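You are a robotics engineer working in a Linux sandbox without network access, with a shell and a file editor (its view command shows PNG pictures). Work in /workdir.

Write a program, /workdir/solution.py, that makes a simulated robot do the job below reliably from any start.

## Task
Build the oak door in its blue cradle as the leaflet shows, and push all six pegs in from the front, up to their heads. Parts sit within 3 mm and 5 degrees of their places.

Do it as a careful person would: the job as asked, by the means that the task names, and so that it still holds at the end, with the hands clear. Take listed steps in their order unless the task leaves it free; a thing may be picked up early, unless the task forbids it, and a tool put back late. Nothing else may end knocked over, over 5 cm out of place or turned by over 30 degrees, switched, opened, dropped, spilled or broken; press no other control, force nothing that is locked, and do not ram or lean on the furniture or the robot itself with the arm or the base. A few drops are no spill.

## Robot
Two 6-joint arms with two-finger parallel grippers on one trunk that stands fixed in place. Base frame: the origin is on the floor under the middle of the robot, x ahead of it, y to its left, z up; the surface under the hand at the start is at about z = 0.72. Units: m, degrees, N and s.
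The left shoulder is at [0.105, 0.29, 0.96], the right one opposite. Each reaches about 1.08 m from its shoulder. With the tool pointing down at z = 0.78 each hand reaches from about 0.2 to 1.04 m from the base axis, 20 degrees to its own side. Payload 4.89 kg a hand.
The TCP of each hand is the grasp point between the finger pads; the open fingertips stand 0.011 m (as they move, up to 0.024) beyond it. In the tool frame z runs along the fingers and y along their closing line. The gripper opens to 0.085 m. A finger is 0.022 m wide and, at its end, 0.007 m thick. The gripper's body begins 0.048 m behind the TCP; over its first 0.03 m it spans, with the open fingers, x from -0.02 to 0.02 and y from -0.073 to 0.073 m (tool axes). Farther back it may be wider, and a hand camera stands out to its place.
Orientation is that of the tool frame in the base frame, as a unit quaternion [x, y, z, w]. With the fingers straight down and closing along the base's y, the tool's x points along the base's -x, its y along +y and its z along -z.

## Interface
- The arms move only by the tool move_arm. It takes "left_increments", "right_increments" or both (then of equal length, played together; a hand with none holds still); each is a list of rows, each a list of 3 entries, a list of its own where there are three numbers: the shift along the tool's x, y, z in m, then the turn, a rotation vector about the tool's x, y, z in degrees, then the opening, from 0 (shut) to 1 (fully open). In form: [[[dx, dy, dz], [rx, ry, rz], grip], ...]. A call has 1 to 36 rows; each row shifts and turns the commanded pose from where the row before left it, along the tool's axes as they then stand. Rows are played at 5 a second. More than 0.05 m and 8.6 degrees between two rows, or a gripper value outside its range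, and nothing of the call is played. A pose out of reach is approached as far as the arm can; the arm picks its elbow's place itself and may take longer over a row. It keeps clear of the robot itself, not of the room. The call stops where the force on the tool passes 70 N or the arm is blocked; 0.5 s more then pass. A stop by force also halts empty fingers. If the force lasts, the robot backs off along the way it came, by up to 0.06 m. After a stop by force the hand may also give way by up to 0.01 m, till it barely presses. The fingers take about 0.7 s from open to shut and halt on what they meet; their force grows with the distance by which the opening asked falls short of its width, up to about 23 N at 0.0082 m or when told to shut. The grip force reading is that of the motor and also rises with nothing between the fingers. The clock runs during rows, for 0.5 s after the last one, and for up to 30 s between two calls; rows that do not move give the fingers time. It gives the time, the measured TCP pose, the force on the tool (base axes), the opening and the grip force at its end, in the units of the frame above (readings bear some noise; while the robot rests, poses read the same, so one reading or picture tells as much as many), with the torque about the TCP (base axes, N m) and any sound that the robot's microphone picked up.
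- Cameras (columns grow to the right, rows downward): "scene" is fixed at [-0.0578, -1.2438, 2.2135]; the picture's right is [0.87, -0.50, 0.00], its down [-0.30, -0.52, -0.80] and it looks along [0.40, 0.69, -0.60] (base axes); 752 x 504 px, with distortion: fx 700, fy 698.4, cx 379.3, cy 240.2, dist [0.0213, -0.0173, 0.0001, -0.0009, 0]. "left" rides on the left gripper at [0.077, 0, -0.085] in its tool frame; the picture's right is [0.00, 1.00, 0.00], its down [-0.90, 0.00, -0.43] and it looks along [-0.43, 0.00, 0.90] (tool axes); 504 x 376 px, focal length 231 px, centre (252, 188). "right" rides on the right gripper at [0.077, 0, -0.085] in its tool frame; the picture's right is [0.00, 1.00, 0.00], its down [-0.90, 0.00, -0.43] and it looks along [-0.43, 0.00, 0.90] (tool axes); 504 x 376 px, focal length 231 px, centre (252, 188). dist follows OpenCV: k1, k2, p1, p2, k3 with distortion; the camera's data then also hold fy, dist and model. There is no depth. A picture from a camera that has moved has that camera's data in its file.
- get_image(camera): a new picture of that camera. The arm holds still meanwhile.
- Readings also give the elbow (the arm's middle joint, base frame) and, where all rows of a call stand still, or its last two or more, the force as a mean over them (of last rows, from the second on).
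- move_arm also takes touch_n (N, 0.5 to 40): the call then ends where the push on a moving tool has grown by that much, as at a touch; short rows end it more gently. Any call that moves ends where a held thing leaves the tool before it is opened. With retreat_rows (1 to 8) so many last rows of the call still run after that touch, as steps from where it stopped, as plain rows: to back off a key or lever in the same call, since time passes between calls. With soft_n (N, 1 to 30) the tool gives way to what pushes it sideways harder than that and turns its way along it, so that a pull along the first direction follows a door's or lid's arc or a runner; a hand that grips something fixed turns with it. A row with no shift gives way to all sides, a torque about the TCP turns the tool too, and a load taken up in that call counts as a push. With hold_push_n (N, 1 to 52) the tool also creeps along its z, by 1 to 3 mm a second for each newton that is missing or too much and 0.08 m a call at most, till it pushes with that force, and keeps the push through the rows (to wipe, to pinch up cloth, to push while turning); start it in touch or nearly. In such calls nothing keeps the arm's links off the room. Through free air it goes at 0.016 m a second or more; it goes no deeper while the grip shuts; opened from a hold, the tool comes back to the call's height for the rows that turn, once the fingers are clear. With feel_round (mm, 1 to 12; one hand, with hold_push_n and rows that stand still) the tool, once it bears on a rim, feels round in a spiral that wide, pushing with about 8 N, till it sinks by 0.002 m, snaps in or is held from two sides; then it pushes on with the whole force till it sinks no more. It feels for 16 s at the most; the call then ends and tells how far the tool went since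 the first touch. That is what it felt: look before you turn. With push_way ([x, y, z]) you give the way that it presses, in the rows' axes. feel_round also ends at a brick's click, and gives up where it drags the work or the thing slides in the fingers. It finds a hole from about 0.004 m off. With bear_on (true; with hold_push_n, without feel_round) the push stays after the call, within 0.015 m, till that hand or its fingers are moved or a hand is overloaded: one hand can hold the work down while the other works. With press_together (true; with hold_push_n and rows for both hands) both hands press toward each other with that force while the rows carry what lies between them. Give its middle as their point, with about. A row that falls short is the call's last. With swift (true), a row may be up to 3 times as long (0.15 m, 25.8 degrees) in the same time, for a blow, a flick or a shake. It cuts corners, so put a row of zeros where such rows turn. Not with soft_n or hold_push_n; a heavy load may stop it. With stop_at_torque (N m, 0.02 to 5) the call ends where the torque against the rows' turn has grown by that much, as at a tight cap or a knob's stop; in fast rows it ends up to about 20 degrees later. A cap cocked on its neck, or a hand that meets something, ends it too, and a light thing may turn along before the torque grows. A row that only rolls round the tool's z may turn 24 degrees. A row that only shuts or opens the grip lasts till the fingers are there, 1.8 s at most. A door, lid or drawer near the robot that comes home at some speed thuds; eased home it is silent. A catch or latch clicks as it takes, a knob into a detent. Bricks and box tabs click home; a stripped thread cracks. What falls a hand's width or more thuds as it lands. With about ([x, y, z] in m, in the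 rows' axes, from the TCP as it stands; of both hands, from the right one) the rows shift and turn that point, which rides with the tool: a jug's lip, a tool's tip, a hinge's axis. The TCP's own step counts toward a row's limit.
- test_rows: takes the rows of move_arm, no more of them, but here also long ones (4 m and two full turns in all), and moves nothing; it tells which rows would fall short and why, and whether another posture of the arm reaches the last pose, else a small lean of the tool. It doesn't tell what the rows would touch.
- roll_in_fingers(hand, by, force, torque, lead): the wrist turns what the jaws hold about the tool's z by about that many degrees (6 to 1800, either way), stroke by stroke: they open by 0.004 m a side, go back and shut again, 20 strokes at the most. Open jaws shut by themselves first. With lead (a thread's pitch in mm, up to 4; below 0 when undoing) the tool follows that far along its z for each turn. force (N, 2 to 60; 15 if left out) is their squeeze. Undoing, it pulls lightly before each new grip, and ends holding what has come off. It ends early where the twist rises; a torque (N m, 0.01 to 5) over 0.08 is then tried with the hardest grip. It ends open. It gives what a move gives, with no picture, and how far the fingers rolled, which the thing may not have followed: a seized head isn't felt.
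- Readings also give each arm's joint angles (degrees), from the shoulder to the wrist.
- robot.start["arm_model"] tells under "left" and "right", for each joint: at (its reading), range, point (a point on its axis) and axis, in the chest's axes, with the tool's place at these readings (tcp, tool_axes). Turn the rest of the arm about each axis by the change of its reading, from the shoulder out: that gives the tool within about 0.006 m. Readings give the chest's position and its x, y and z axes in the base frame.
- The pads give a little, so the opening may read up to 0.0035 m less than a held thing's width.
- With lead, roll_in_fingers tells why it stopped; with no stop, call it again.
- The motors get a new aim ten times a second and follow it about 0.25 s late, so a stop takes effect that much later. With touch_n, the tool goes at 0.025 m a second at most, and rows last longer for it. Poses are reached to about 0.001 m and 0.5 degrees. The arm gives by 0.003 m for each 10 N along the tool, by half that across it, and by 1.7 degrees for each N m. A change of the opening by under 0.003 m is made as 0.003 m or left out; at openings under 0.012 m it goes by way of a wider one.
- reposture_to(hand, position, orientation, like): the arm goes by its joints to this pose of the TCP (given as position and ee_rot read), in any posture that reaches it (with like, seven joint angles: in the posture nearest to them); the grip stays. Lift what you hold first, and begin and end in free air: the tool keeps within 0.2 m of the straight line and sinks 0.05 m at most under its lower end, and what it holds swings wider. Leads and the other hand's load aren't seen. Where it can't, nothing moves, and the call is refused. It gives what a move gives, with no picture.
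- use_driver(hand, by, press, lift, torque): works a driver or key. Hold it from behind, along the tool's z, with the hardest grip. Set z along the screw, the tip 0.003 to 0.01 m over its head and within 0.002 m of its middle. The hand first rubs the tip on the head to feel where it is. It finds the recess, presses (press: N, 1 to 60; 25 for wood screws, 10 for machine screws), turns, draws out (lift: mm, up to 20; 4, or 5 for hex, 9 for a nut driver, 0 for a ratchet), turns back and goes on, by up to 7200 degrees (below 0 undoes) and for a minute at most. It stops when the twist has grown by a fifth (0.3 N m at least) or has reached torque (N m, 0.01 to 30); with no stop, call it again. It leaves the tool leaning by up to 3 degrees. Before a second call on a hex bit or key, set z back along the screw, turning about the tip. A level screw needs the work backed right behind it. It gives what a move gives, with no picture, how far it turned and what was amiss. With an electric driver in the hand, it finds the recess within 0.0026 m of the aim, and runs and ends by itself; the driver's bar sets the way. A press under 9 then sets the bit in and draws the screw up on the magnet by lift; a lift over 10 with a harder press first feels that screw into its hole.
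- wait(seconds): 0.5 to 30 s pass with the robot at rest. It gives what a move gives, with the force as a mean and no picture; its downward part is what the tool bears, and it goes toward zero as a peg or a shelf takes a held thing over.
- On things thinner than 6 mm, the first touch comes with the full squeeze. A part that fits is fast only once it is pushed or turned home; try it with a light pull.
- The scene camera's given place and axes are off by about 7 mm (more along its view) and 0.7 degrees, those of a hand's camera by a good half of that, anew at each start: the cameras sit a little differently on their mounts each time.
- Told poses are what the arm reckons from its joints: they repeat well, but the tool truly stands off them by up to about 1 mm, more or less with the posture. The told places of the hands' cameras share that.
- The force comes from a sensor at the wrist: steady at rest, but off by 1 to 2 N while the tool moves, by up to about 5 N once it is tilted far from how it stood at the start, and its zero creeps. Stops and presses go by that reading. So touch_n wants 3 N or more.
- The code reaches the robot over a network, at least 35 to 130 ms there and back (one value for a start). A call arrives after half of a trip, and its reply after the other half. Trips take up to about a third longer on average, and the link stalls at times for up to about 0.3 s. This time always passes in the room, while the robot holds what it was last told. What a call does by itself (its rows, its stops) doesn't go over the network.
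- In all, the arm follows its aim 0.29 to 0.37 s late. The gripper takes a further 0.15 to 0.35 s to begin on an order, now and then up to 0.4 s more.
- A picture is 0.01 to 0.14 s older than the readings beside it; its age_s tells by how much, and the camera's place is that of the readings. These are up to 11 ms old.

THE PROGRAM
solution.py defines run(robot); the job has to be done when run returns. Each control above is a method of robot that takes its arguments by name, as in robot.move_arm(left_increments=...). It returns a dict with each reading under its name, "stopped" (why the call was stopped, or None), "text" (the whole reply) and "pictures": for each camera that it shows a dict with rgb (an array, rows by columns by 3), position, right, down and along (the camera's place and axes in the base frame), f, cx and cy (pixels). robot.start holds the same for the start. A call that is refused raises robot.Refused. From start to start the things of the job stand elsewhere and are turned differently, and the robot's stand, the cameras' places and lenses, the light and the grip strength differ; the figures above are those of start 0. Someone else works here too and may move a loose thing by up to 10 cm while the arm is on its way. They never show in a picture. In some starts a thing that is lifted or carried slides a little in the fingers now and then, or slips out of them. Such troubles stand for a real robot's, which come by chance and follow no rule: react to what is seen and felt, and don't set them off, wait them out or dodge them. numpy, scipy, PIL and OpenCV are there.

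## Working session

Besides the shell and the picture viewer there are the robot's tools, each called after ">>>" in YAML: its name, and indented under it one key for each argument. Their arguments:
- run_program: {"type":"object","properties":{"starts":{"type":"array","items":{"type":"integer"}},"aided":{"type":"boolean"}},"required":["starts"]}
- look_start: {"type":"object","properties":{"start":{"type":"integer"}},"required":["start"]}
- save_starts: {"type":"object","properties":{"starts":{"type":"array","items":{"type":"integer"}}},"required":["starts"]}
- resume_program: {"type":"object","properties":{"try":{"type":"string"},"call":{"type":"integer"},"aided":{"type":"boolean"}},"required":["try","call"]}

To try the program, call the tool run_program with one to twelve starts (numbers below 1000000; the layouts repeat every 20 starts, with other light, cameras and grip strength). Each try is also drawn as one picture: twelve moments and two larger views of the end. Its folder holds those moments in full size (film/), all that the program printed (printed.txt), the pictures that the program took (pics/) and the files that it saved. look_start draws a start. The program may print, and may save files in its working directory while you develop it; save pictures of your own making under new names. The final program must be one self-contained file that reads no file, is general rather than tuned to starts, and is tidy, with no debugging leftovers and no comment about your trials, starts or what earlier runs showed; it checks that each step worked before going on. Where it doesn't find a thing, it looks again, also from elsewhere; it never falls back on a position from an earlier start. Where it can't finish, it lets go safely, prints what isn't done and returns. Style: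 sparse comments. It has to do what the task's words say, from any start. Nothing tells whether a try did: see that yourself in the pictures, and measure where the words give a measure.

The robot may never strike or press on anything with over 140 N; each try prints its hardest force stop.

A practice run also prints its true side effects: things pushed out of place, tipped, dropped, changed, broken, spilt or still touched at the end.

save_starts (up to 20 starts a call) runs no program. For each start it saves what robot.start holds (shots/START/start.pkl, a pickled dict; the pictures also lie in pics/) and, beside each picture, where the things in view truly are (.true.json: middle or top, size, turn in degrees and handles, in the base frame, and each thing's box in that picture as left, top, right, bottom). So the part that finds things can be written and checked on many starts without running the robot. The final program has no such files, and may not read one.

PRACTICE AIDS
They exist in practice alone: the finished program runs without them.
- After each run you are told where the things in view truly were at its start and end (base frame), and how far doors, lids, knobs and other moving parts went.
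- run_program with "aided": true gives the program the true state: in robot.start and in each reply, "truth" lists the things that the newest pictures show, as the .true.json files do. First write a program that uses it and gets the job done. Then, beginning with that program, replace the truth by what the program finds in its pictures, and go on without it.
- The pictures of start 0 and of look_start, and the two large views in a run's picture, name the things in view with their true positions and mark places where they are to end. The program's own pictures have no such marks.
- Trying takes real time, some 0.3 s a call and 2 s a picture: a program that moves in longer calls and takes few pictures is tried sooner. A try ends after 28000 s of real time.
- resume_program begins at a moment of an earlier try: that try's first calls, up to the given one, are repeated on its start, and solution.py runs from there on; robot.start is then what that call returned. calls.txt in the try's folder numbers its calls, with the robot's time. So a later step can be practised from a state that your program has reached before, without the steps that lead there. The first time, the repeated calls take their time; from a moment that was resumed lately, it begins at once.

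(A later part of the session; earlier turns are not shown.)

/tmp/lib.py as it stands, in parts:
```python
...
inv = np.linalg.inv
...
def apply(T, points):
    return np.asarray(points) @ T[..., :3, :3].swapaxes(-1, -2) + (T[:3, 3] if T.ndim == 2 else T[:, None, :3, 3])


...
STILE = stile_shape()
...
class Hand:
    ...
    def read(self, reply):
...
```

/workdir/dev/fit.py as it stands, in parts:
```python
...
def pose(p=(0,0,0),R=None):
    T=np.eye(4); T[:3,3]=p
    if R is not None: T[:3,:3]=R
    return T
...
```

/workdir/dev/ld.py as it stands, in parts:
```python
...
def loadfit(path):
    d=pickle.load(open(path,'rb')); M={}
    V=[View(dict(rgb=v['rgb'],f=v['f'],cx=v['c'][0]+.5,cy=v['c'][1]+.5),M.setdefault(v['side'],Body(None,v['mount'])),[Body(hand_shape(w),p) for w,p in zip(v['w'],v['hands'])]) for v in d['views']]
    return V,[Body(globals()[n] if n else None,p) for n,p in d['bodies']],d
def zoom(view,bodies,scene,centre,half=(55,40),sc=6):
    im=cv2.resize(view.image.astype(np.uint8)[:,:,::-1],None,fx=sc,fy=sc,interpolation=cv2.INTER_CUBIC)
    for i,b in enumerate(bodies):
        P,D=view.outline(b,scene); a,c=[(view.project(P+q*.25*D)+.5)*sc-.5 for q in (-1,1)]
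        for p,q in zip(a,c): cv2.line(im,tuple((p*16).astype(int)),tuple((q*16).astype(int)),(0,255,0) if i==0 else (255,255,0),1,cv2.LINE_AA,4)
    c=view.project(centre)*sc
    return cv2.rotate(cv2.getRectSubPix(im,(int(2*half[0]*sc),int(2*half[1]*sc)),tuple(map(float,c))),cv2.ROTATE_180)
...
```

View /workdir/runs/029_start83/film.png

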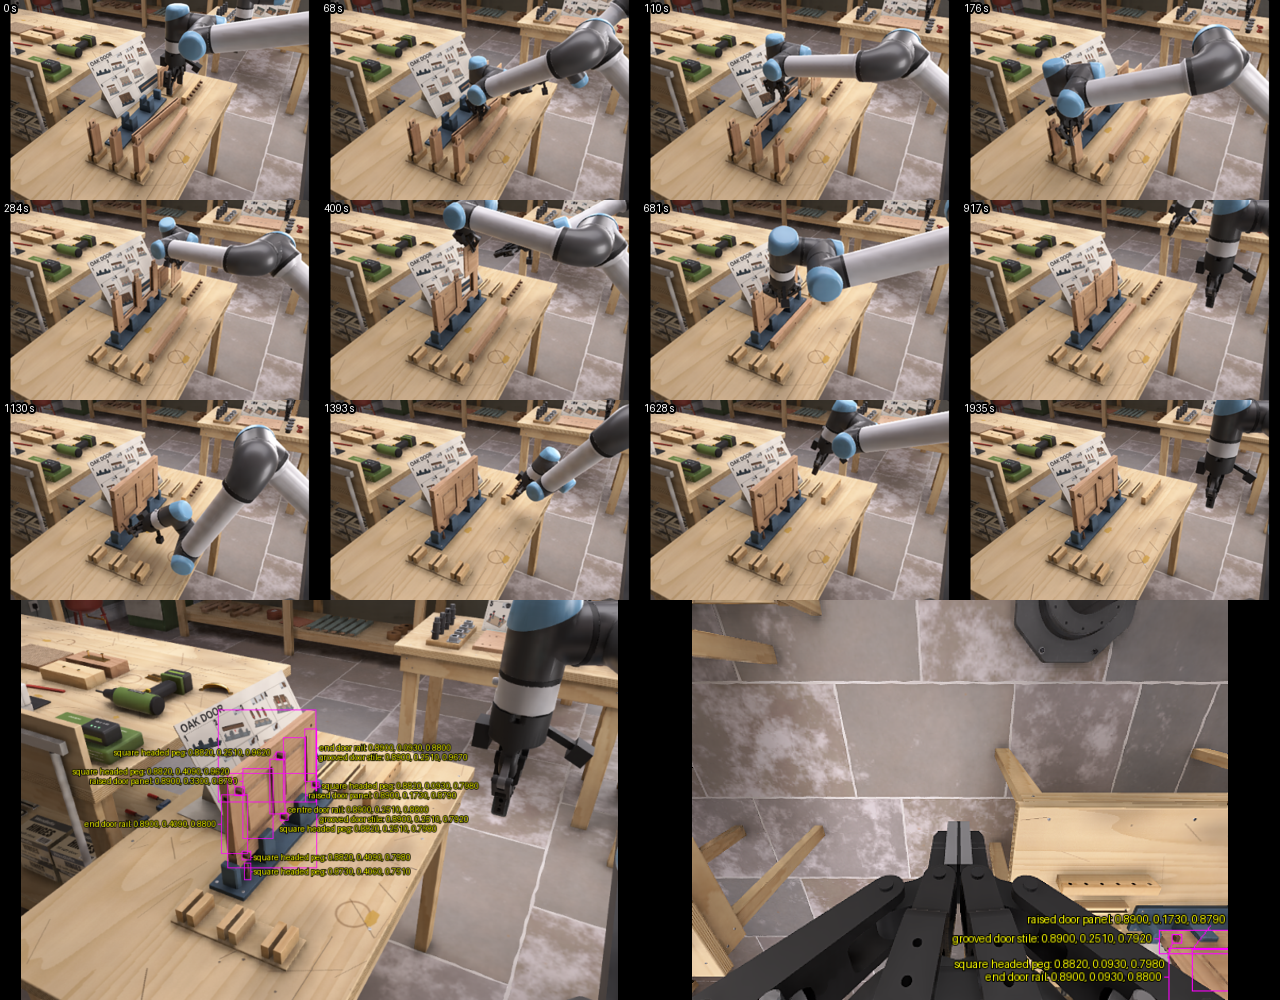

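```bash
cd /workdir && grep -n "place lower left peg" runs/029_start83/log.txt | head; awk '/CHECK upper stile/{f=1} f{print; n++} n>75{exit}' runs/029_start83/log.txt | cut -c1-230
```

```text
421:== place lower left peg left z [ 0.44  0.   -0.9 ] cam [-0.9  -0.   -0.44]
450:== place lower left peg left z [ 0.43  0.   -0.9 ] cam [-0.9  -0.   -0.43]
542:== place lower left peg left z [ 0.44  0.   -0.9 ] cam [-0.9  -0.   -0.44]
  CHECK upper stile ok [ 0.1  0.5 -1.4  0.  -0.  -0. ]
== pick peg left  cost 2.5 w10 z [ 0.5  -0.   -0.87] cam [-0.87  0.   -0.5 ] real 666s
   #431 t1037 r n24 at [-510.1 -689.2  391.4] err [-0.2  0.2  0.4] 0.1° F [1.  0.7 1.3] w20.3  
   #432 t1040 l n10 at [-110.7 -131.8  312.6] err [-0.1 -0.   0. ] 0.1° F [0.7 0.8 0. ] w39.6  
   #433 t1043 l n10 at [-200.2 -234.8   87.3] err [-0.   0.2 -0.4] 0.1° F [ 0.   0.7 -0.6] w39.6  
   #434 t1045 l n4 at [-200.  -234.6   87.4] err [ 0.2  0.2 -0. ] 0.0° F [ 0.2  0.3 -0.5] w21.6  
  fit033 peg [-149.5 -234.5   33.6   -0.    -4.    -0.1] moved [-0.  -0.4 -0.1 -0.   0.   0. ] sup [[0.63, 9.5]]
   #436 t1046 l n4 at [-195.  -234.1   78.3] err [-0.5  0.3  0.4] 0.1° F [ 0.1  1.  -0.6] w21.6  
   #437 t1049 l n9 at [-177.4 -235.2   49.1] err [ 0.3 -0.7  0.4] 0.1° F [ 0.   0.4 -0.4] w21.6 {'touch_n': 8} 
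   #438 t1051 l n4 at [-177.7 -234.9   47.8] err [-0.  -0.4 -0.9] 0.1° F [ 0.1  0.5 -0.3] w10.4  
   #439 t1053 l n9 at [-215.2 -235.1   46.1] err [ 0.5 -0.6 -0.1] 0.1° F [ 0.8  0.7 -0.8] w10.4 {'touch_n': 20} 
== place lower left peg left z [ 0.44  0.   -0.9 ] cam [-0.9  -0.   -0.44]
   #440 t1058 l n16 at [-238.2  102.8   39.1] err [-0.3  0.1 -0.5] 0.5° F [ 0.1 -0.1 -0.6] w10.4  
   #441 t1059 l n5 at [-207.6  157.4   40.3] err [-0.5 -0.1 -0.8] 0.3° F [ 0.   0.1 -0.5] w10.4  
  trace034 score 4.16 [-180.2  157.3   24.1   -0.2    1.9   -0. ] moved [ 0.2 -0.  -0.1  0.   2.  -0. ]
   #443 t1062 l n8 at [-73.7 158.   93.2] err [ 0.4  0.2 -0.3] 0.3° F [ 0.   0.8 -1.2] w10.4  
  fit035 stile [ 0.2  0.3 72.7  0.   0.  -0. ] moved [ 0.2  0.3  0.2  0.   0.  -0. ] sup [[0.47, 8.95]]
   #445 t1063 l n3 at [-73.8 157.9  93. ] err [ 0.2  0.4 -0.6] 0.2° F [-0.2  0.6 -0.9] w10.4 {'touch_n': 6} 
   #446 t1066 l n7 at [-61.3 157.8  93.4] err [ 0.7  0.3 -0.2] 0.1° F [-0.2  0.5 -0.7] w10.4 {'touch_n': 6} 
   #447 t1069 l n14 at [-34.3 158.   94. ] err [-0.6  0.5  0.4] 0.2° F [-3.7  0.7 -0.2] w10.4 {'touch_n': 6} 
   #448 t1070 l n3 at [-34.1 158.   94. ] err [-1.6  0.5  0.4] 0.4° F [-7.   0.8  0.4] w10.4 {'touch_n': 10} 
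  INSERT lower left peg ok goal [ -8.3 157.8  78.2] part [ -6.4 158.3  78.5]
   #449 t1073 l n4 at [-34.2 158.   94.1] err [-1.7  0.5  0.5] 0.4° F [ 0.2  0.5 -0.8] w22.3  
   #450 t1075 l n8 at [-63.8 157.6  94.3] err [ 0.9 -0.2  0. ] 0.4° F [ 0.8  0.5 -0.6] w22.3  
   #451 t1077 l n4 at [-63.8 157.6  94.3] err [ 0.9 -0.2  0. ] 0.4° F [ 0.5  0.3 -0.6] w0.0  
   #452 t1080 l n13 at [-46.3 157.4  94.6] err [-7.6 -0.3  0.3] 0.4° F [-2.   0.8 -0.7] w0.0 {'touch_n': 14} stopped in row 12 (left hand): the force on the tool changed by as much as was asked; the 
  felt lower left peg 14 [ 2.3 -0.3  0.2] F [-2.   0.8 -0.7]
   #453 t1082 l n5 at [-55.9 158.1  94. ] err [ 0.8  0.3 -0.3] 0.5° F [ 0.6  0.4 -0.4] w0.0  
   #454 t1084 l n7 at [-77.8 158.4 133.7] err [ 0.   0.6 -0.4] 0.5° F [ 0.3  0.5 -1.2] w0.0  
  PRESS lower left peg ok
  fit036 peg [-21.  157.7  77.3   0.   -0.   -0. ] moved [-0.7 -0.  -1.   0.  -0.  -0. ] sup [[0.46, 4.07], [0.0, 0.0]]
  CHECK lower left peg BAD [-12.5   0.1  -0.8   0.   -0.   -0. ]
== pick peg left  cost 1.2 w10 z [ 0.44  0.   -0.9 ] cam [-0.9  -0.   -0.44] real 691s
   #457 t1086 l n3 at [-67.9 158.6 134.1] err [-0.1  0.8 -0.6] 0.4° F [-0.3  0.6 -0.7] w22.0  
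  fit037 peg [-17.1 158.4  77.1   0.   -0.    0. ] moved [-0.1 -0.4 -0.1  0.  -0.   0. ] sup [[0.36, 5.32]]
   #459 t1087 l n5 at [-58.7 158.3 124.7] err [ 0.2 -0.1  0.3] 0.4° F [-0.1  0.2 -0.3] w22.0  
   #460 t1090 l n9 at [-44.  158.   94.3] err [ 0.1 -0.3  0.2] 0.4° F [ 0.1  0.5 -0.2] w22.0 {'touch_n': 8} 
   #461 t1092 l n4 at [-44.  158.   94.4] err [ 0.1 -0.3  0.3] 0.4° F [ 0.1  0.4 -0.2] w10.4  
   #462 t1094 l n5 at [-60.9 158.2  94.2] err [ 0.6 -0.2  0.1] 0.4° F [ 0.6  0.3 -0.7] w10.4 {'touch_n': 20} 
   #463 t1095 l n5 at [-73.1 157.9  94.5] err [ 0.4 -0.5  0.4] 0.4° F [ 0.8  0.6 -0.6] w10.4 {'touch_n': 20} 
== place lower left peg left z [ 0.43  0.   -0.9 ] cam [-0.9  -0.   -0.43]
   #464 t1098 l n8 at [-206.8  157.2   42.9] err [ 0.1 -0.3  0.6] 0.2° F [ 0.5  0.3 -0.5] w10.4  
  trace038 score 3.53 [-178.4  157.2   24.2    0.2   24.5   -0.2] moved [ 1.5 -0.  -1.4  0.  24.5 -0.1]
   #466 t1100 l n8 at [-80.2 157.8  83.6] err [-0.   0.2  0.3] 0.6° F [-0.1  0.8 -1.2] w10.4  
  fit039 stile [ 0.2  0.3 72.6  0.   0.  -0. ] moved [ 0.2  0.3  0.1  0.   0.  -0. ] sup [[0.43, 11.69]]
   #468 t1102 l n3 at [-79.3 157.8  83.5] err [0.4 0.2 0. ] 0.2° F [ 0.2  0.9 -1. ] w10.4 {'touch_n': 6} 
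   #469 t1104 l n7 at [-68.8 158.1  83.7] err [-1.1  0.5  0.2] 0.2° F [-2.1  0.9 -1.2] w10.4 {'touch_n': 6} 
   #470 t1105 l n15 at [-67.5 157.7  83.7] err [-29.8   0.    0.2] 0.2° F [ 0.4  0.6 -1.7] w10.4 {'touch_n': 6} stopped in row 4 (left hand): the force on the tool changed by as much as was asked; the c
  INSERT lower left peg MISS goal [ -8.3 157.8  78.1] part [-34.1 157.9  78.3]
   #471 t1106 l n3 at [-67.9 157.7  82.8] err [-0.2  0.1 -0.7] 0.4° F [ 0.3  1.  -1.4] w10.4 {'touch_n': 20} 
   #472 t1108 l n5 at [-80.3 158.   82.7] err [-0.6  0.4 -0.8] 0.4° F [ 1.   0.8 -1.3] w10.4 {'touch_n': 20} 
   #473 t1111 l n9 at [-213.7  157.6   29. ] err [-0.3  0.3 -1.4] 0.4° F [ 0.9  1.1 -1.2] w10.4  
  trace040 score 4.50 [-180.9  157.8   22.    -0.    -3.9   -0. ] moved [-0.6 -0.  -1.9 -0.  -3.5  0. ]
   #475 t1114 l n9 at [-78.9 158.   87.3] err [-0.3  0.4 -0. ] 0.2° F [ 0.   0.5 -1.3] w10.4  
  fit041 stile [ 0.1  0.3 72.6  0.   0.  -0. ] moved [ 0.1  0.3  0.1  0.   0.  -0. ] sup [[0.6, 16.33]]
   #477 t1115 l n3 at [-78.4 156.9  87. ] err [ 0.1 -0.5 -0.9] 0.0° F [ 0.3  1.1 -1.2] w10.4 {'touch_n': 6} 
   #478 t1117 l n7 at [-67.5 157.2  87.8] err [-1.  -0.2 -0.1] 0.2° F [-5.1  0.7 -0.9] w10.4 {'touch_n': 6} 
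   #479 t1119 l n15 at [-65.1 157.6  86.5] err [-28.7   0.2  -1.4] 0.4° F [ 0.3  0.9 -1.3] w10.4 {'touch_n': 6} stopped in row 4 (left hand): the force on the tool changed by as much as was asked; the c
  INSERT lower left peg MISS goal [ -8.3 157.8  78.2] part [-33.  158.   76.6]
   #480 t1120 l n3 at [-67.3 156.8  89.1] err [-0.8 -0.6  1.2] 0.2° F [ 0.8  0.8 -1.3] w10.4 {'touch_n': 20} 
   #481 t1122 l n5 at [-78.8 156.9  88.9] err [-0.3 -0.5  1. ] 0.2° F [ 0.6  0.7 -1.5] w10.4 {'touch_n': 20} 
   #482 t1124 l n8 at [-212.6  156.5   35.4] err [-0.5 -0.5  0.7] 0.2° F [ 0.6  0.5 -0.9] w10.4  
  trace042 score 3.85 [-179.7  157.    27.3    0.2    4.5   -0.1] moved [ 0.7  0.   1.6  0.   4.5 -0. ]
   #484 t1127 l n8 at [-80.2 156.9  84.6] err [-0.5 -0.4  0.9] 0.1° F [ 0.   1.1 -1.5] w10.4  
  fit043 stile [ 0.2  0.1 72.7  0.1  0.  -0. ] moved [ 0.2  0.1  0.2  0.1  0.  -0. ] sup [[0.73, 16.89]]
   #486 t1128 l n3 at [-79.  157.8  82.3] err [ 0.5  1.1 -0.4] 0.1° F [-0.2  0.9 -1.4] w10.4 {'touch_n': 6} 
   #487 t1130 l n7 at [-67.1 157.7  81.9] err [ 0.4  1.  -0.8] 0.1° F [-0.5  1.1 -1.1] w10.4 {'touch_n': 6} 
   #488 t1132 l n5 at [-75.5 156.   83.1] err [ 0.3  0.1 -0.2] 0.4° F [ 1.   0.9 -1. ] w10.4  
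   #489 t1134 l n5 at [-67.4 156.6  83.1] err [ 0.4  0.7 -0.2] 0.4° F [-0.2  1.2 -0.9] w10.4 {'touch_n': 6} 
   #490 t1136 l n5 at [-75.6 156.5  82.5] err [ 0.3  0.5 -0.4] 0.4° F [ 0.7  0.8 -0.8] w10.4  
   #491 t1137 l n5 at [-67.6 156.2  82.4] err [ 0.3  0.2 -0.5] 0.3° F [ 0.   0.4 -1.3] w10.4 {'touch_n': 6} 
   #492 t1141 l n14 at [-40.1 156.7  82.7] err [-1.3  0.8 -0.2] 0.5° F [-5.   1.4 -1.1] w10.4 {'touch_n': 6} 
   #493 t1142 l n3 at [-38.7 156.6  82.4] err [-1.4  0.7 -0.5] 0.3° F [-5.8  0.9 -1.4] w10.4 {'touch_n': 10} 
  INSERT lower left peg ok goal [ -8.3 157.6  78.4] part [ -5.5 157.5  76.6]
   #494 t1144 l n4 at [-38.8 156.7  82.4] err [-1.5  0.8 -0.5] 0.3° F [ 0.   0.8 -1.2] w22.3  
   #495 t1147 l n8 at [-69.5 157.8  84.6] err [-0.1  0.2 -0.4] 0.4° F [ 0.8  0.8 -1. ] w22.3  
```

```bash
cd /workdir && awk '/lost at/{f=1} f{print; n++} /CHECK upper stile/{exit}' runs/029_start83/log.txt | grep -v "^   #.* n[0-9]* at .* w[0-9.]*  *$" | cut -c1-220
```

```text
   #202 lost at [-37.   6. 323.] None of 7 
== recover real 300s
== take_stock real 300s
  HUNT stile True tour 2 [-71.   5.   8.] up [-1.   -0.01 -0.09] sup 0.42 agree 0.85
== free_up real 373s
   free_up -> False
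!! TROUBLE no hand can take a part for the upper stile
== recover real 373s
== take_stock real 373s
  HUNT stile True tour 4 [-78.   6.  16.] up [-0.84 -0.   -0.54] sup 0.57 agree 0.92
== free_up real 445s
   free_up -> False
!! TROUBLE no hand can take a part for the upper stile
== recover real 445s
== take_stock real 445s
== free_up real 468s
   free_up -> False
!! TROUBLE no hand can take a part for the upper stile
== recover real 468s
== take_stock real 468s
== free_up real 490s
   free_up -> False
!! TROUBLE no hand can take a part for the upper stile
== recover real 490s
== take_stock real 490s
  HUNT stile True tour 8 [-80.   4.  18.] up [-0.86 -0.02 -0.52] sup 0.50 agree 0.80
== pick stile right  cost 4.4 w45 z [ 0.59 -0.   -0.81] cam [0.01 1.   0.  ] real 560s
  fit027 stile [ -80.7    5.2   22.9   -0.5 -125.8   -0.5] moved [-0.5  0.2  1.2 -0.   0.  -0. ] sup [[0.57, 33.82], [0.4, 52.54]]
   #354 t860 r n9 at [-92.4 -39.1  38.2] err [-0.3  0.6  0.3] 0.5° F [ 0.7 -0.8  0.5] w62.8 {'touch_n': 8} 
!! TROUBLE the fingers didn't close on the part
== recover real 568s
== take_stock real 568s
  HUNT stile True tour 10 [-99.   6.  12.] up [1.   0.01 0.01] sup 0.81 agree 1.09
== pick stile right  cost 4.7 w45 z [ 0.01  0.5  -0.87] cam [ 0.   -0.87 -0.5 ] real 617s
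  fit028 stile [-97.2   5.6  12.3 126.5   0.2 127.9] moved [ 0.1 -0.4  0.   0.1  0.1 -0.1] sup [[0.72, 56.73], [0.63, 75.66]]
   #401 t967 r n9 at [-97.8 -74.3  28.4] err [-0.5 -0.6 -0.3] 0.2° F [1.1 1.6 2.1] w63.2 {'touch_n': 8} 
   #404 t976 r n11 at [-97.3 -73.1  76.6] err [-0.   0.6 -0.1] 0.2° F [ 0.   1.6 -0.2] w45.2 {'touch_n': 20} 
== hand_over real 628s
== pick stile left giver cost 1.7 w22 z [ 0.79 -0.4  -0.46] cam [ 0.35  0.92 -0.2 ] real 631s
  slid [ 0.  0. -0.] views 2
  fit029 stile [-169.7 -250.2  199.9 -155.7   -0.5  -90. ] moved [-0.2 -0.3 -0.1  0.   0.2 -0.1] sup [[0.33, 32.37], [0.7, 35.75]]
   #411 t991 l n9 at [-183.6 -246.3  207.4] err [ 0.1 -0.1 -0.5] 0.2° F [ 0.9  1.9 -0.6] w40.0 {'touch_n': 8} 
   hand_over -> True
== place upper stile left z [ 0.   -0.4  -0.92] cam [-0.    0.92 -0.4 ]
  slid [0. 0. 0.] views 2
  fit030 stile [  0.4  -0.1 301.3   0.1 179.8   0.1] moved [ 0.1 -0.6 -1.1  0.1  0.   0. ] sup [[0.47, 16.67], [0.87, 98.0]]
   #422 t1019 l n3 at [ -0.1   5.3 319.3] err [-0.3  0.5 -0. ] 0.2° F [ 0.9  1.2 -1.8] w22.0 {'touch_n': 6} 
   #423 t1021 l n9 at [  0.6   4.7 299.7] err [ 0.4 -0.1  0.4] 0.2° F [ 1.3  1.3 -0.9] w22.0 {'touch_n': 6} 
   #424 t1026 l n18 at [  0.9   5.4 264.3] err [0.7 0.6 3.4] 0.2° F [1.  0.6 1.3] w22.0 {'touch_n': 6} stopped in row 18 (left hand): the force on the tool changed by as much as was asked; the 
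  INSERT upper stile ok goal [  0.3   0.2 247.6] part [  1.1   0.9 247.6]
== looks_seated real 662s
  slid [0. 0. 0.] views 2
  fit031 stile [  1.1   0.8 248.7  -0.  179.8  -0.1] moved [-0.  -0.1  1.1  0.   0.   0.1] sup [[0.84, 29.35], [0.85, 92.62]]
   looks_seated -> True
  fit032 stile [  0.1   0.7 248.9  -0.  180.   -0. ] moved [-0.2  0.5  0.4  0.  -0.  -0. ] sup [[0.77, 37.91], [0.84, 104.32]]
  CHECK upper stile ok [ 0.1  0.5 -1.4  0.  -0.  -0. ]
```

```bash
cd /workdir && cat dev/drops.py | head -70; echo ------; cat dev/cover.py; echo -----; cat dev/rep.py; ls -la dev/*.pkl /tmp/*.pkl 2>/dev/null | head -20
```

```text
# drops.py LAYOUTS : lands parts from points of the dry plan's carries -> /tmp/drops/K.pkl
exec(open('/workdir/dev/t7.py').read().split("if __name__")[0]); exec(open('/workdir/dev/phys.py').read())
os.makedirs('/tmp/drops',exist_ok=True); REC={}; J=[None]
NAMES={v:k for k,v in list(globals().items()) if isinstance(v,Shape)}
def snapshot(job): return dict(loose=[(NAMES[b.shape],b.pose) for b in job.loose],placed=[s.name for s in job.placed])
_p=Hand.play
def play2(self,poses,**o):
    job=J[0]
    if self.load and self.load in job.loose:
        rec=REC.setdefault(len(job.placed),dict(snap=snapshot(job),i=job.loose.index(self.load),bodies=world_bodies(job,self.load),shape=self.load.shape,rows=[]))
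        Ts=[inv(job.cradle.pose)@T@self.hold for T in [self.aim]+poses]
        rec['rows']+=[(b,(b-a)[:3,3]*5,norm((b-a)[:3,3])) for a,b in zip(Ts,Ts[1:])]
    return _p(self,poses,**o)
Hand.play=play2
for k in map(int,sys.argv[1:]):
    REC.clear(); J[0]=job=world(k); dry(job); rng=np.random.default_rng(k); out=[]
    for n,rec in REC.items():
        if n>6: continue
        w=np.array([r[2]+4*(r[2]>1) for r in rec['rows']]); pick_=rng.choice(len(w),24,p=w/w.sum())
        A=np.array([rec['rows'][i][0] for i in pick_]); V=np.array([rec['rows'][i][1] for i in pick_])
        B=settle_many(rec['shape'],A,V,rec['bodies'],rng,T=1.3)
        out+=[dict(k=k,n=n,snap=rec['snap'],i=rec['i'],a=a,b=b,len=sum(r[2] for r in rec['rows'])) for a,b in zip(A,B)]
    pickle.dump(out,open(f'/tmp/drops/{k}.pkl','wb')); print(k,{n:round(sum(r[2] for r in rec['rows'])) for n,rec in REC.items()},[o for o in OUT if '!!' in o or 'NONE' in o or 'DOWN' in o],flush=True); OUT.clear()
------
# cover.py LAYOUTS : what the planner would do about each landed part
exec(open('/workdir/dev/t7.py').read().split("if __name__")[0])
from collections import Counter
class Done(Exception): pass
def case(d):
    job=world(d['k']); C=job.cradle.pose; job.loose=[Body(globals()[n],p) for n,p in d['snap']['loose']]
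    job.placed={s:Body(s.shape,C@s.pose) for s in STEPS if s.name in d['snap']['placed']}
    part=job.loose[d['i']]; part.pose=C@d['b']
    job.loose=[p for p in job.loose if p is part or p.shape is not part.shape or p.shape in (STILE,)]
    for h in job.hands: h.aim=h.pose=h.rest; h.angles=h.chain.joints(h.rest); h.opening=h.width=20
    return job,part
def verdict(d):
    if d['b'][2,3]<-20: return 'floor'
    job,part=case(d); log=[]
    def pk(s,p,plan): log.append(p); raise Done
    def fd(s,hand,opening,*a): log.append('rake' if opening==0 else 'tip'); raise Done
    Job.pick=pk; Job.feel_down=fd; Job.nudge_along=lambda *a:fd(0,0,0)
    steps=[s for s in job.due() if s.shape is part.shape]
    for _ in range(3):
        try: job.fetch(steps)
        except Done: pass
        except Trouble: return 'NONE'
        if log[-1] is part: return 'pick'
        if isinstance(log[-1],str): return log[-1]
        job.loose.remove(log[-1])
    return 'NONE'
if __name__=='__main__':
  for k in map(int,sys.argv[2:]):
    D=[d for d in pickle.load(open(f'/tmp/drops/{k}.pkl','rb')) if str(d['n']) in sys.argv[1].split(',') or sys.argv[1]=='all']
    for d in D: d['v']=verdict(d)
    pickle.dump(D,open(f'/tmp/drops/v{k}.pkl','wb'))
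-----
import pickle,glob,sys,numpy as np
from collections import Counter
D=sum((pickle.load(open(f,'rb')) for f in sorted(glob.glob('/tmp/drops/v*.pkl'))),[])
for n in sorted({d['n'] for d in D}):
    E=[d for d in D if d['n']==n]; print(n,'len %d'%np.mean([d['len'] for d in E]),dict(Counter(d['v'] for d in E)),'NONE behind',sum(d['v']=='NONE' and d['b'][0,3]>5 for d in E))
for d in D:
    if d['v'] in ('NONE','floor') and str(d['n']) in sys.argv[1:]: print(d['k'],d['n'],d['v'],'from',d['a'][:3,3].round().astype(int),'to',d['b'][:3,3].round().astype(int),'up',d['b'][2,:3].round(1))
-rw-r--r-- 1 agent agent  747 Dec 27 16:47 /tmp/par1.pkl
-rw-r--r-- 1 agent agent 7938 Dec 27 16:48 /tmp/par2.pkl
```

```bash
cd /workdir && export OMP_NUM_THREADS=1 && cat > /tmp/q.py <<'EOF'
exec(open('/workdir/dev/ld.py').read())
run='/workdir/runs/029_start83'
for n in (2,3,4,5,10):
    V,B,d=loadfit(f'{run}/tour{n}.pkl'); T=d['truth']; T=T['things'] if isinstance(T,dict) else T
    print(n,len(V),[(apply(inv(B[0].pose),np.array(t['centre'])*1000).round(0).tolist(),t['yaw'],t['tilt']) for t in T if 'stile' in t['name']])
V,B,d=loadfit(f'{run}/tour3.pkl'); s=[b for b in B if b.shape is STILE][0]
ims=[zoom(v,[s],B,s.pose[:3,3],(200,110),2) for v in V]
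cv2.imwrite('/tmp/v.png',np.vstack([np.hstack(ims[:2]),np.hstack((ims+ims)[2:4])]))
EOF
python3 /tmp/q.py; awk '/INSERT lower left peg ok/{c++} c==2{print; n++} n>22{exit}' runs/029_start83/log.txt | cut -c1-200
```

```text
2 11 [([1.0, 1.0, 73.0], -90.0, 0), ([-81.0, 5.0, 23.0], 89.0, 180)]
3 4 [([1.0, 1.0, 73.0], -90.0, 0), ([-81.0, 5.0, 23.0], 89.0, 180)]
4 9 [([1.0, 1.0, 73.0], -90.0, 0), ([-81.0, 5.0, 23.0], 89.0, 180)]
5 4 [([1.0, 1.0, 73.0], -90.0, 0), ([-81.0, 5.0, 23.0], 89.0, 180)]
10 11 [([1.0, 1.0, 73.0], -90.0, 0), ([-97.0, 6.0, 12.0], 90.0, 90)]
  INSERT lower left peg ok goal [ -8.3 157.6  78.4] part [ -5.5 157.5  76.6]
   #494 t1144 l n4 at [-38.8 156.7  82.4] err [-1.5  0.8 -0.5] 0.3° F [ 0.   0.8 -1.2] w22.3  
   #495 t1147 l n8 at [-69.5 157.8  84.6] err [-0.1  0.2 -0.4] 0.4° F [ 0.8  0.8 -1. ] w22.3  
   #496 t1149 l n4 at [-69.4 157.7  84.5] err [-0.   0.1 -0.5] 0.3° F [ 0.7  0.8 -1.2] w0.0  
   #497 t1152 l n13 at [-43.5 158.4  84.7] err [-0.1  0.9 -0.3] 0.3° F [ 0.   0.9 -1.4] w0.0 {'touch_n': 14} 
  felt lower left peg 14 [ 9.9  0.9 -0.1] F [ 0.   0.9 -1.4]
   #498 t1154 l n7 at [-61.6 158.   84.3] err [-0.2  0.4 -0.7] 0.4° F [ 0.6  0.7 -1.3] w0.0  
   #499 t1156 l n7 at [-96.7 157.9 113. ] err [-0.4  0.3 -0.3] 0.4° F [ 0.8  1.  -1.4] w0.0  
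  PRESS lower left peg BAD
  fit044 peg [ -7.3 157.5  78.3   0.   -0.    0. ] moved [-0.  -0.1 -0.1  0.  -0.   0. ] sup [[0.05, 0.25], [0.0, 0.0]]
!! TROUBLE the lower left peg doesn't show in its place
== recover real 728s
== take_stock real 728s
   #502 t1159 l n7 at [-97.8 158.8 299.8] err [-1.1  0.9 -0.2] 0.1° F [ 0.6  0.9 -1.5] w0.0  
   #503 t1162 l n14 at [-509.7  189.3  388.4] err [-0.7 -1.3 -2.6] 0.5° F [1.2 0.6 0. ] w0.0  
   #504 t1166 l n13 at [-194.4  379.2  328.8] err [-0.8  0.5 -1.2] 0.4° F [0.7 0.6 0. ] w0.0  
   #506 t1168 l n7 at [-199.8  203.7  323.2] err [-0.1  0.1  0.1] 0.4° F [ 0.6  1.  -0.1] w0.0  
   #508 t1171 l n8 at [-182.6   -2.6  315.3] err [-0.7 -0.   0.4] 0.4° F [ 0.1  0.6 -0.6] w0.0  
   #510 t1173 l n6 at [-220.4 -111.3  321.4] err [ 0.   0.3 -0.2] 0.4° F [ 0.3  0.8 -1. ] w0.0  
   #512 t1177 l n15 at [-135.3  283.1  414.2] err [ 0.3  0.3 -0.7] 0.2° F [ 0.5 -0.2 -0.3] w0.0  
   #514 t1179 l n7 at [-194.   410.1  393.2] err [ 0.  -0.3 -0.8] 0.3° F [0.8 0.  0. ] w0.0  
   #516 t1182 l n14 at [-509.2  190.9  390.5] err [-0.2  0.3 -0.5] 0.3° F [ 0.8 -0.1  0.5] w0.0  
   #517 t1186 r n14 at [-167.5 -493.5  352. ] err [ 0.6 -0.1 -0.2] 0.3° F [1.4 1.8 1.5] w20.3  
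```

View /tmp/v.png

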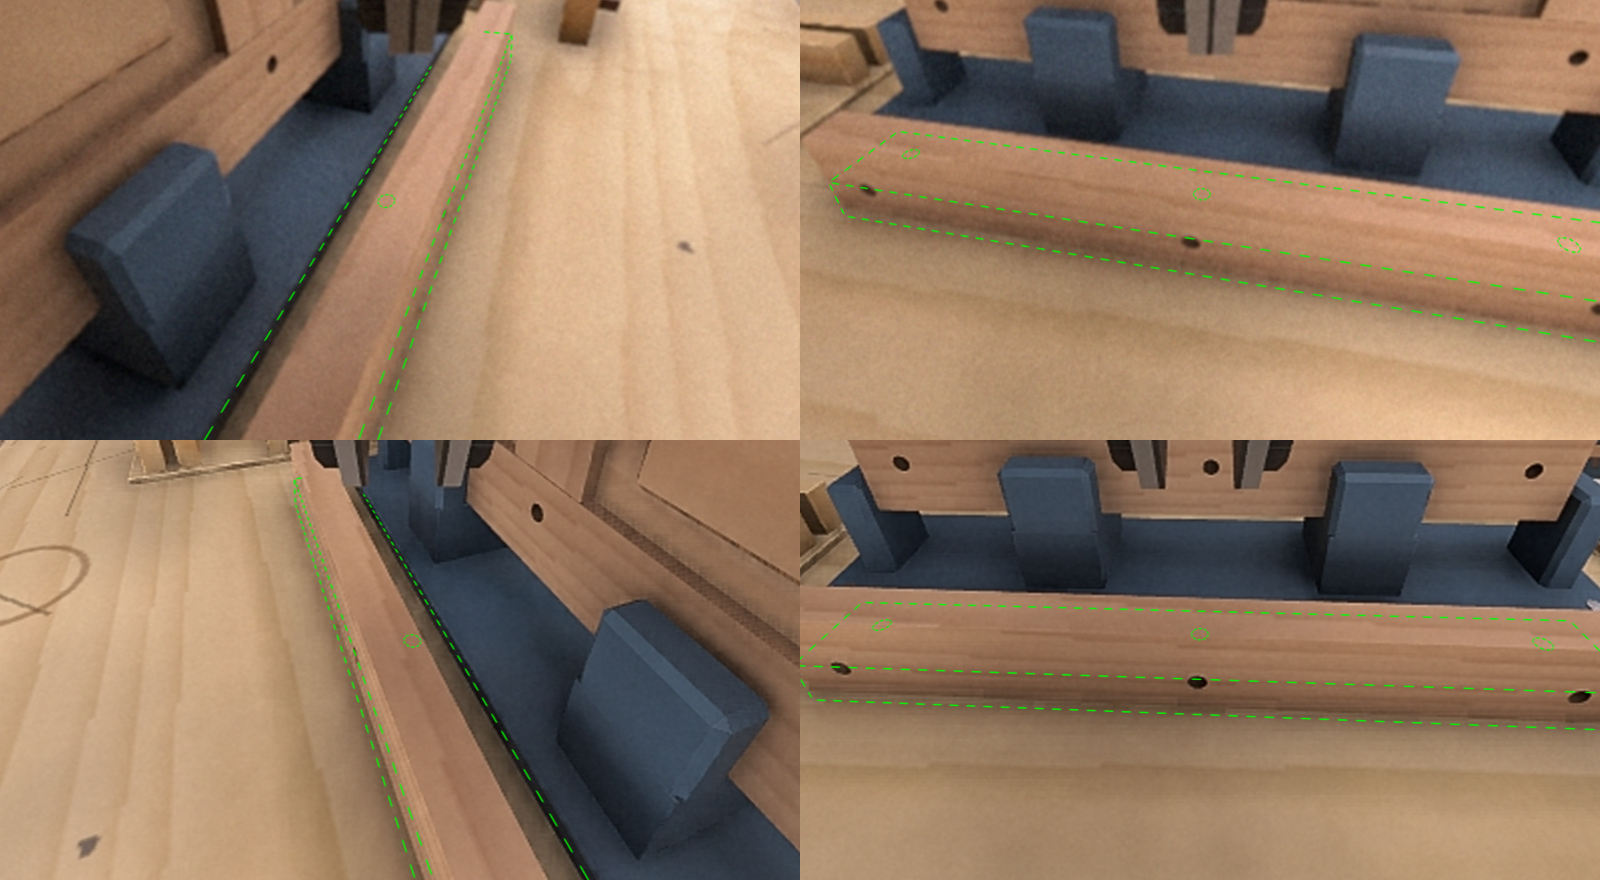

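```bash
cd /workdir && cat dev/tb.py; python3 dev/rep.py
```

```text
exec(open('/workdir/dev/ld.py').read())
CASES="022_start24:4 022_start24:6 017_start33:4 017_start33:5 017_start33:6 015_start20:2 017_start21:2 017_start21:4 017_start21:6 017_start24:2 017_start25:2 017_start25:4 017_start27:2 017_start30:2 017_start30:4 017_start33:2".split()
CASES+=open('/workdir/dev/cases.txt').read().split() if os.path.exists('/workdir/dev/cases.txt') else []
_c=Hunt.climb; N=[0]
def climb(s,*a): N[0]+=1; return _c(s,*a)
Hunt.climb=climb
sel=CASES[int(sys.argv[1])::2] if len(sys.argv[1])==1 else sys.argv[1].split(',')
for a in sel:
    run,n=a.split(':'); V,B,d=loadfit(f'/workdir/runs/{run}/tour{n}.pkl'); C=B[0].pose; H=Hunt(V,C)
    lost=[p for p in B if p.shape in SYMMETRY and (support(V,p,B)[0]<IN_SIGHT or p.shape is PEG and (inv(C)@p.pose)[0,3]>50)]
    for p in lost:
        out=[]; K=[b for b in B if b is not p]; t=time.time()
        for seed in range(int(sys.argv[2])):
            H.random=np.random.default_rng(seed); p.pose=NOWHERE; N[0]=0; ok=H.find(p,K)
            out.append('%s c%.2f n%d'%((inv(C)@p.pose)[:3,3].round(0).astype(int),H.credit(p,K),N[0]) if ok else 'FAIL')
        print(a,int(p.shape.hi.sum()),*out,'%.0fs'%(time.time()-t),flush=True)
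0 len 290 {'pick': 88, 'NONE': 8} NONE behind 5
1 len 374 {'pick': 93, 'NONE': 3} NONE behind 1
2 len 735 {'pick': 95, 'NONE': 1} NONE behind 1
3 len 641 {'pick': 91, 'NONE': 5} NONE behind 3
4 len 840 {'rake': 6, 'NONE': 15, 'pick': 74, 'tip': 1} NONE behind 15
5 len 750 {'pick': 79, 'NONE': 14, 'rake': 2, 'tip': 1} NONE behind 12
6 len 469 {'pick': 91, 'NONE': 5} NONE behind 5
```

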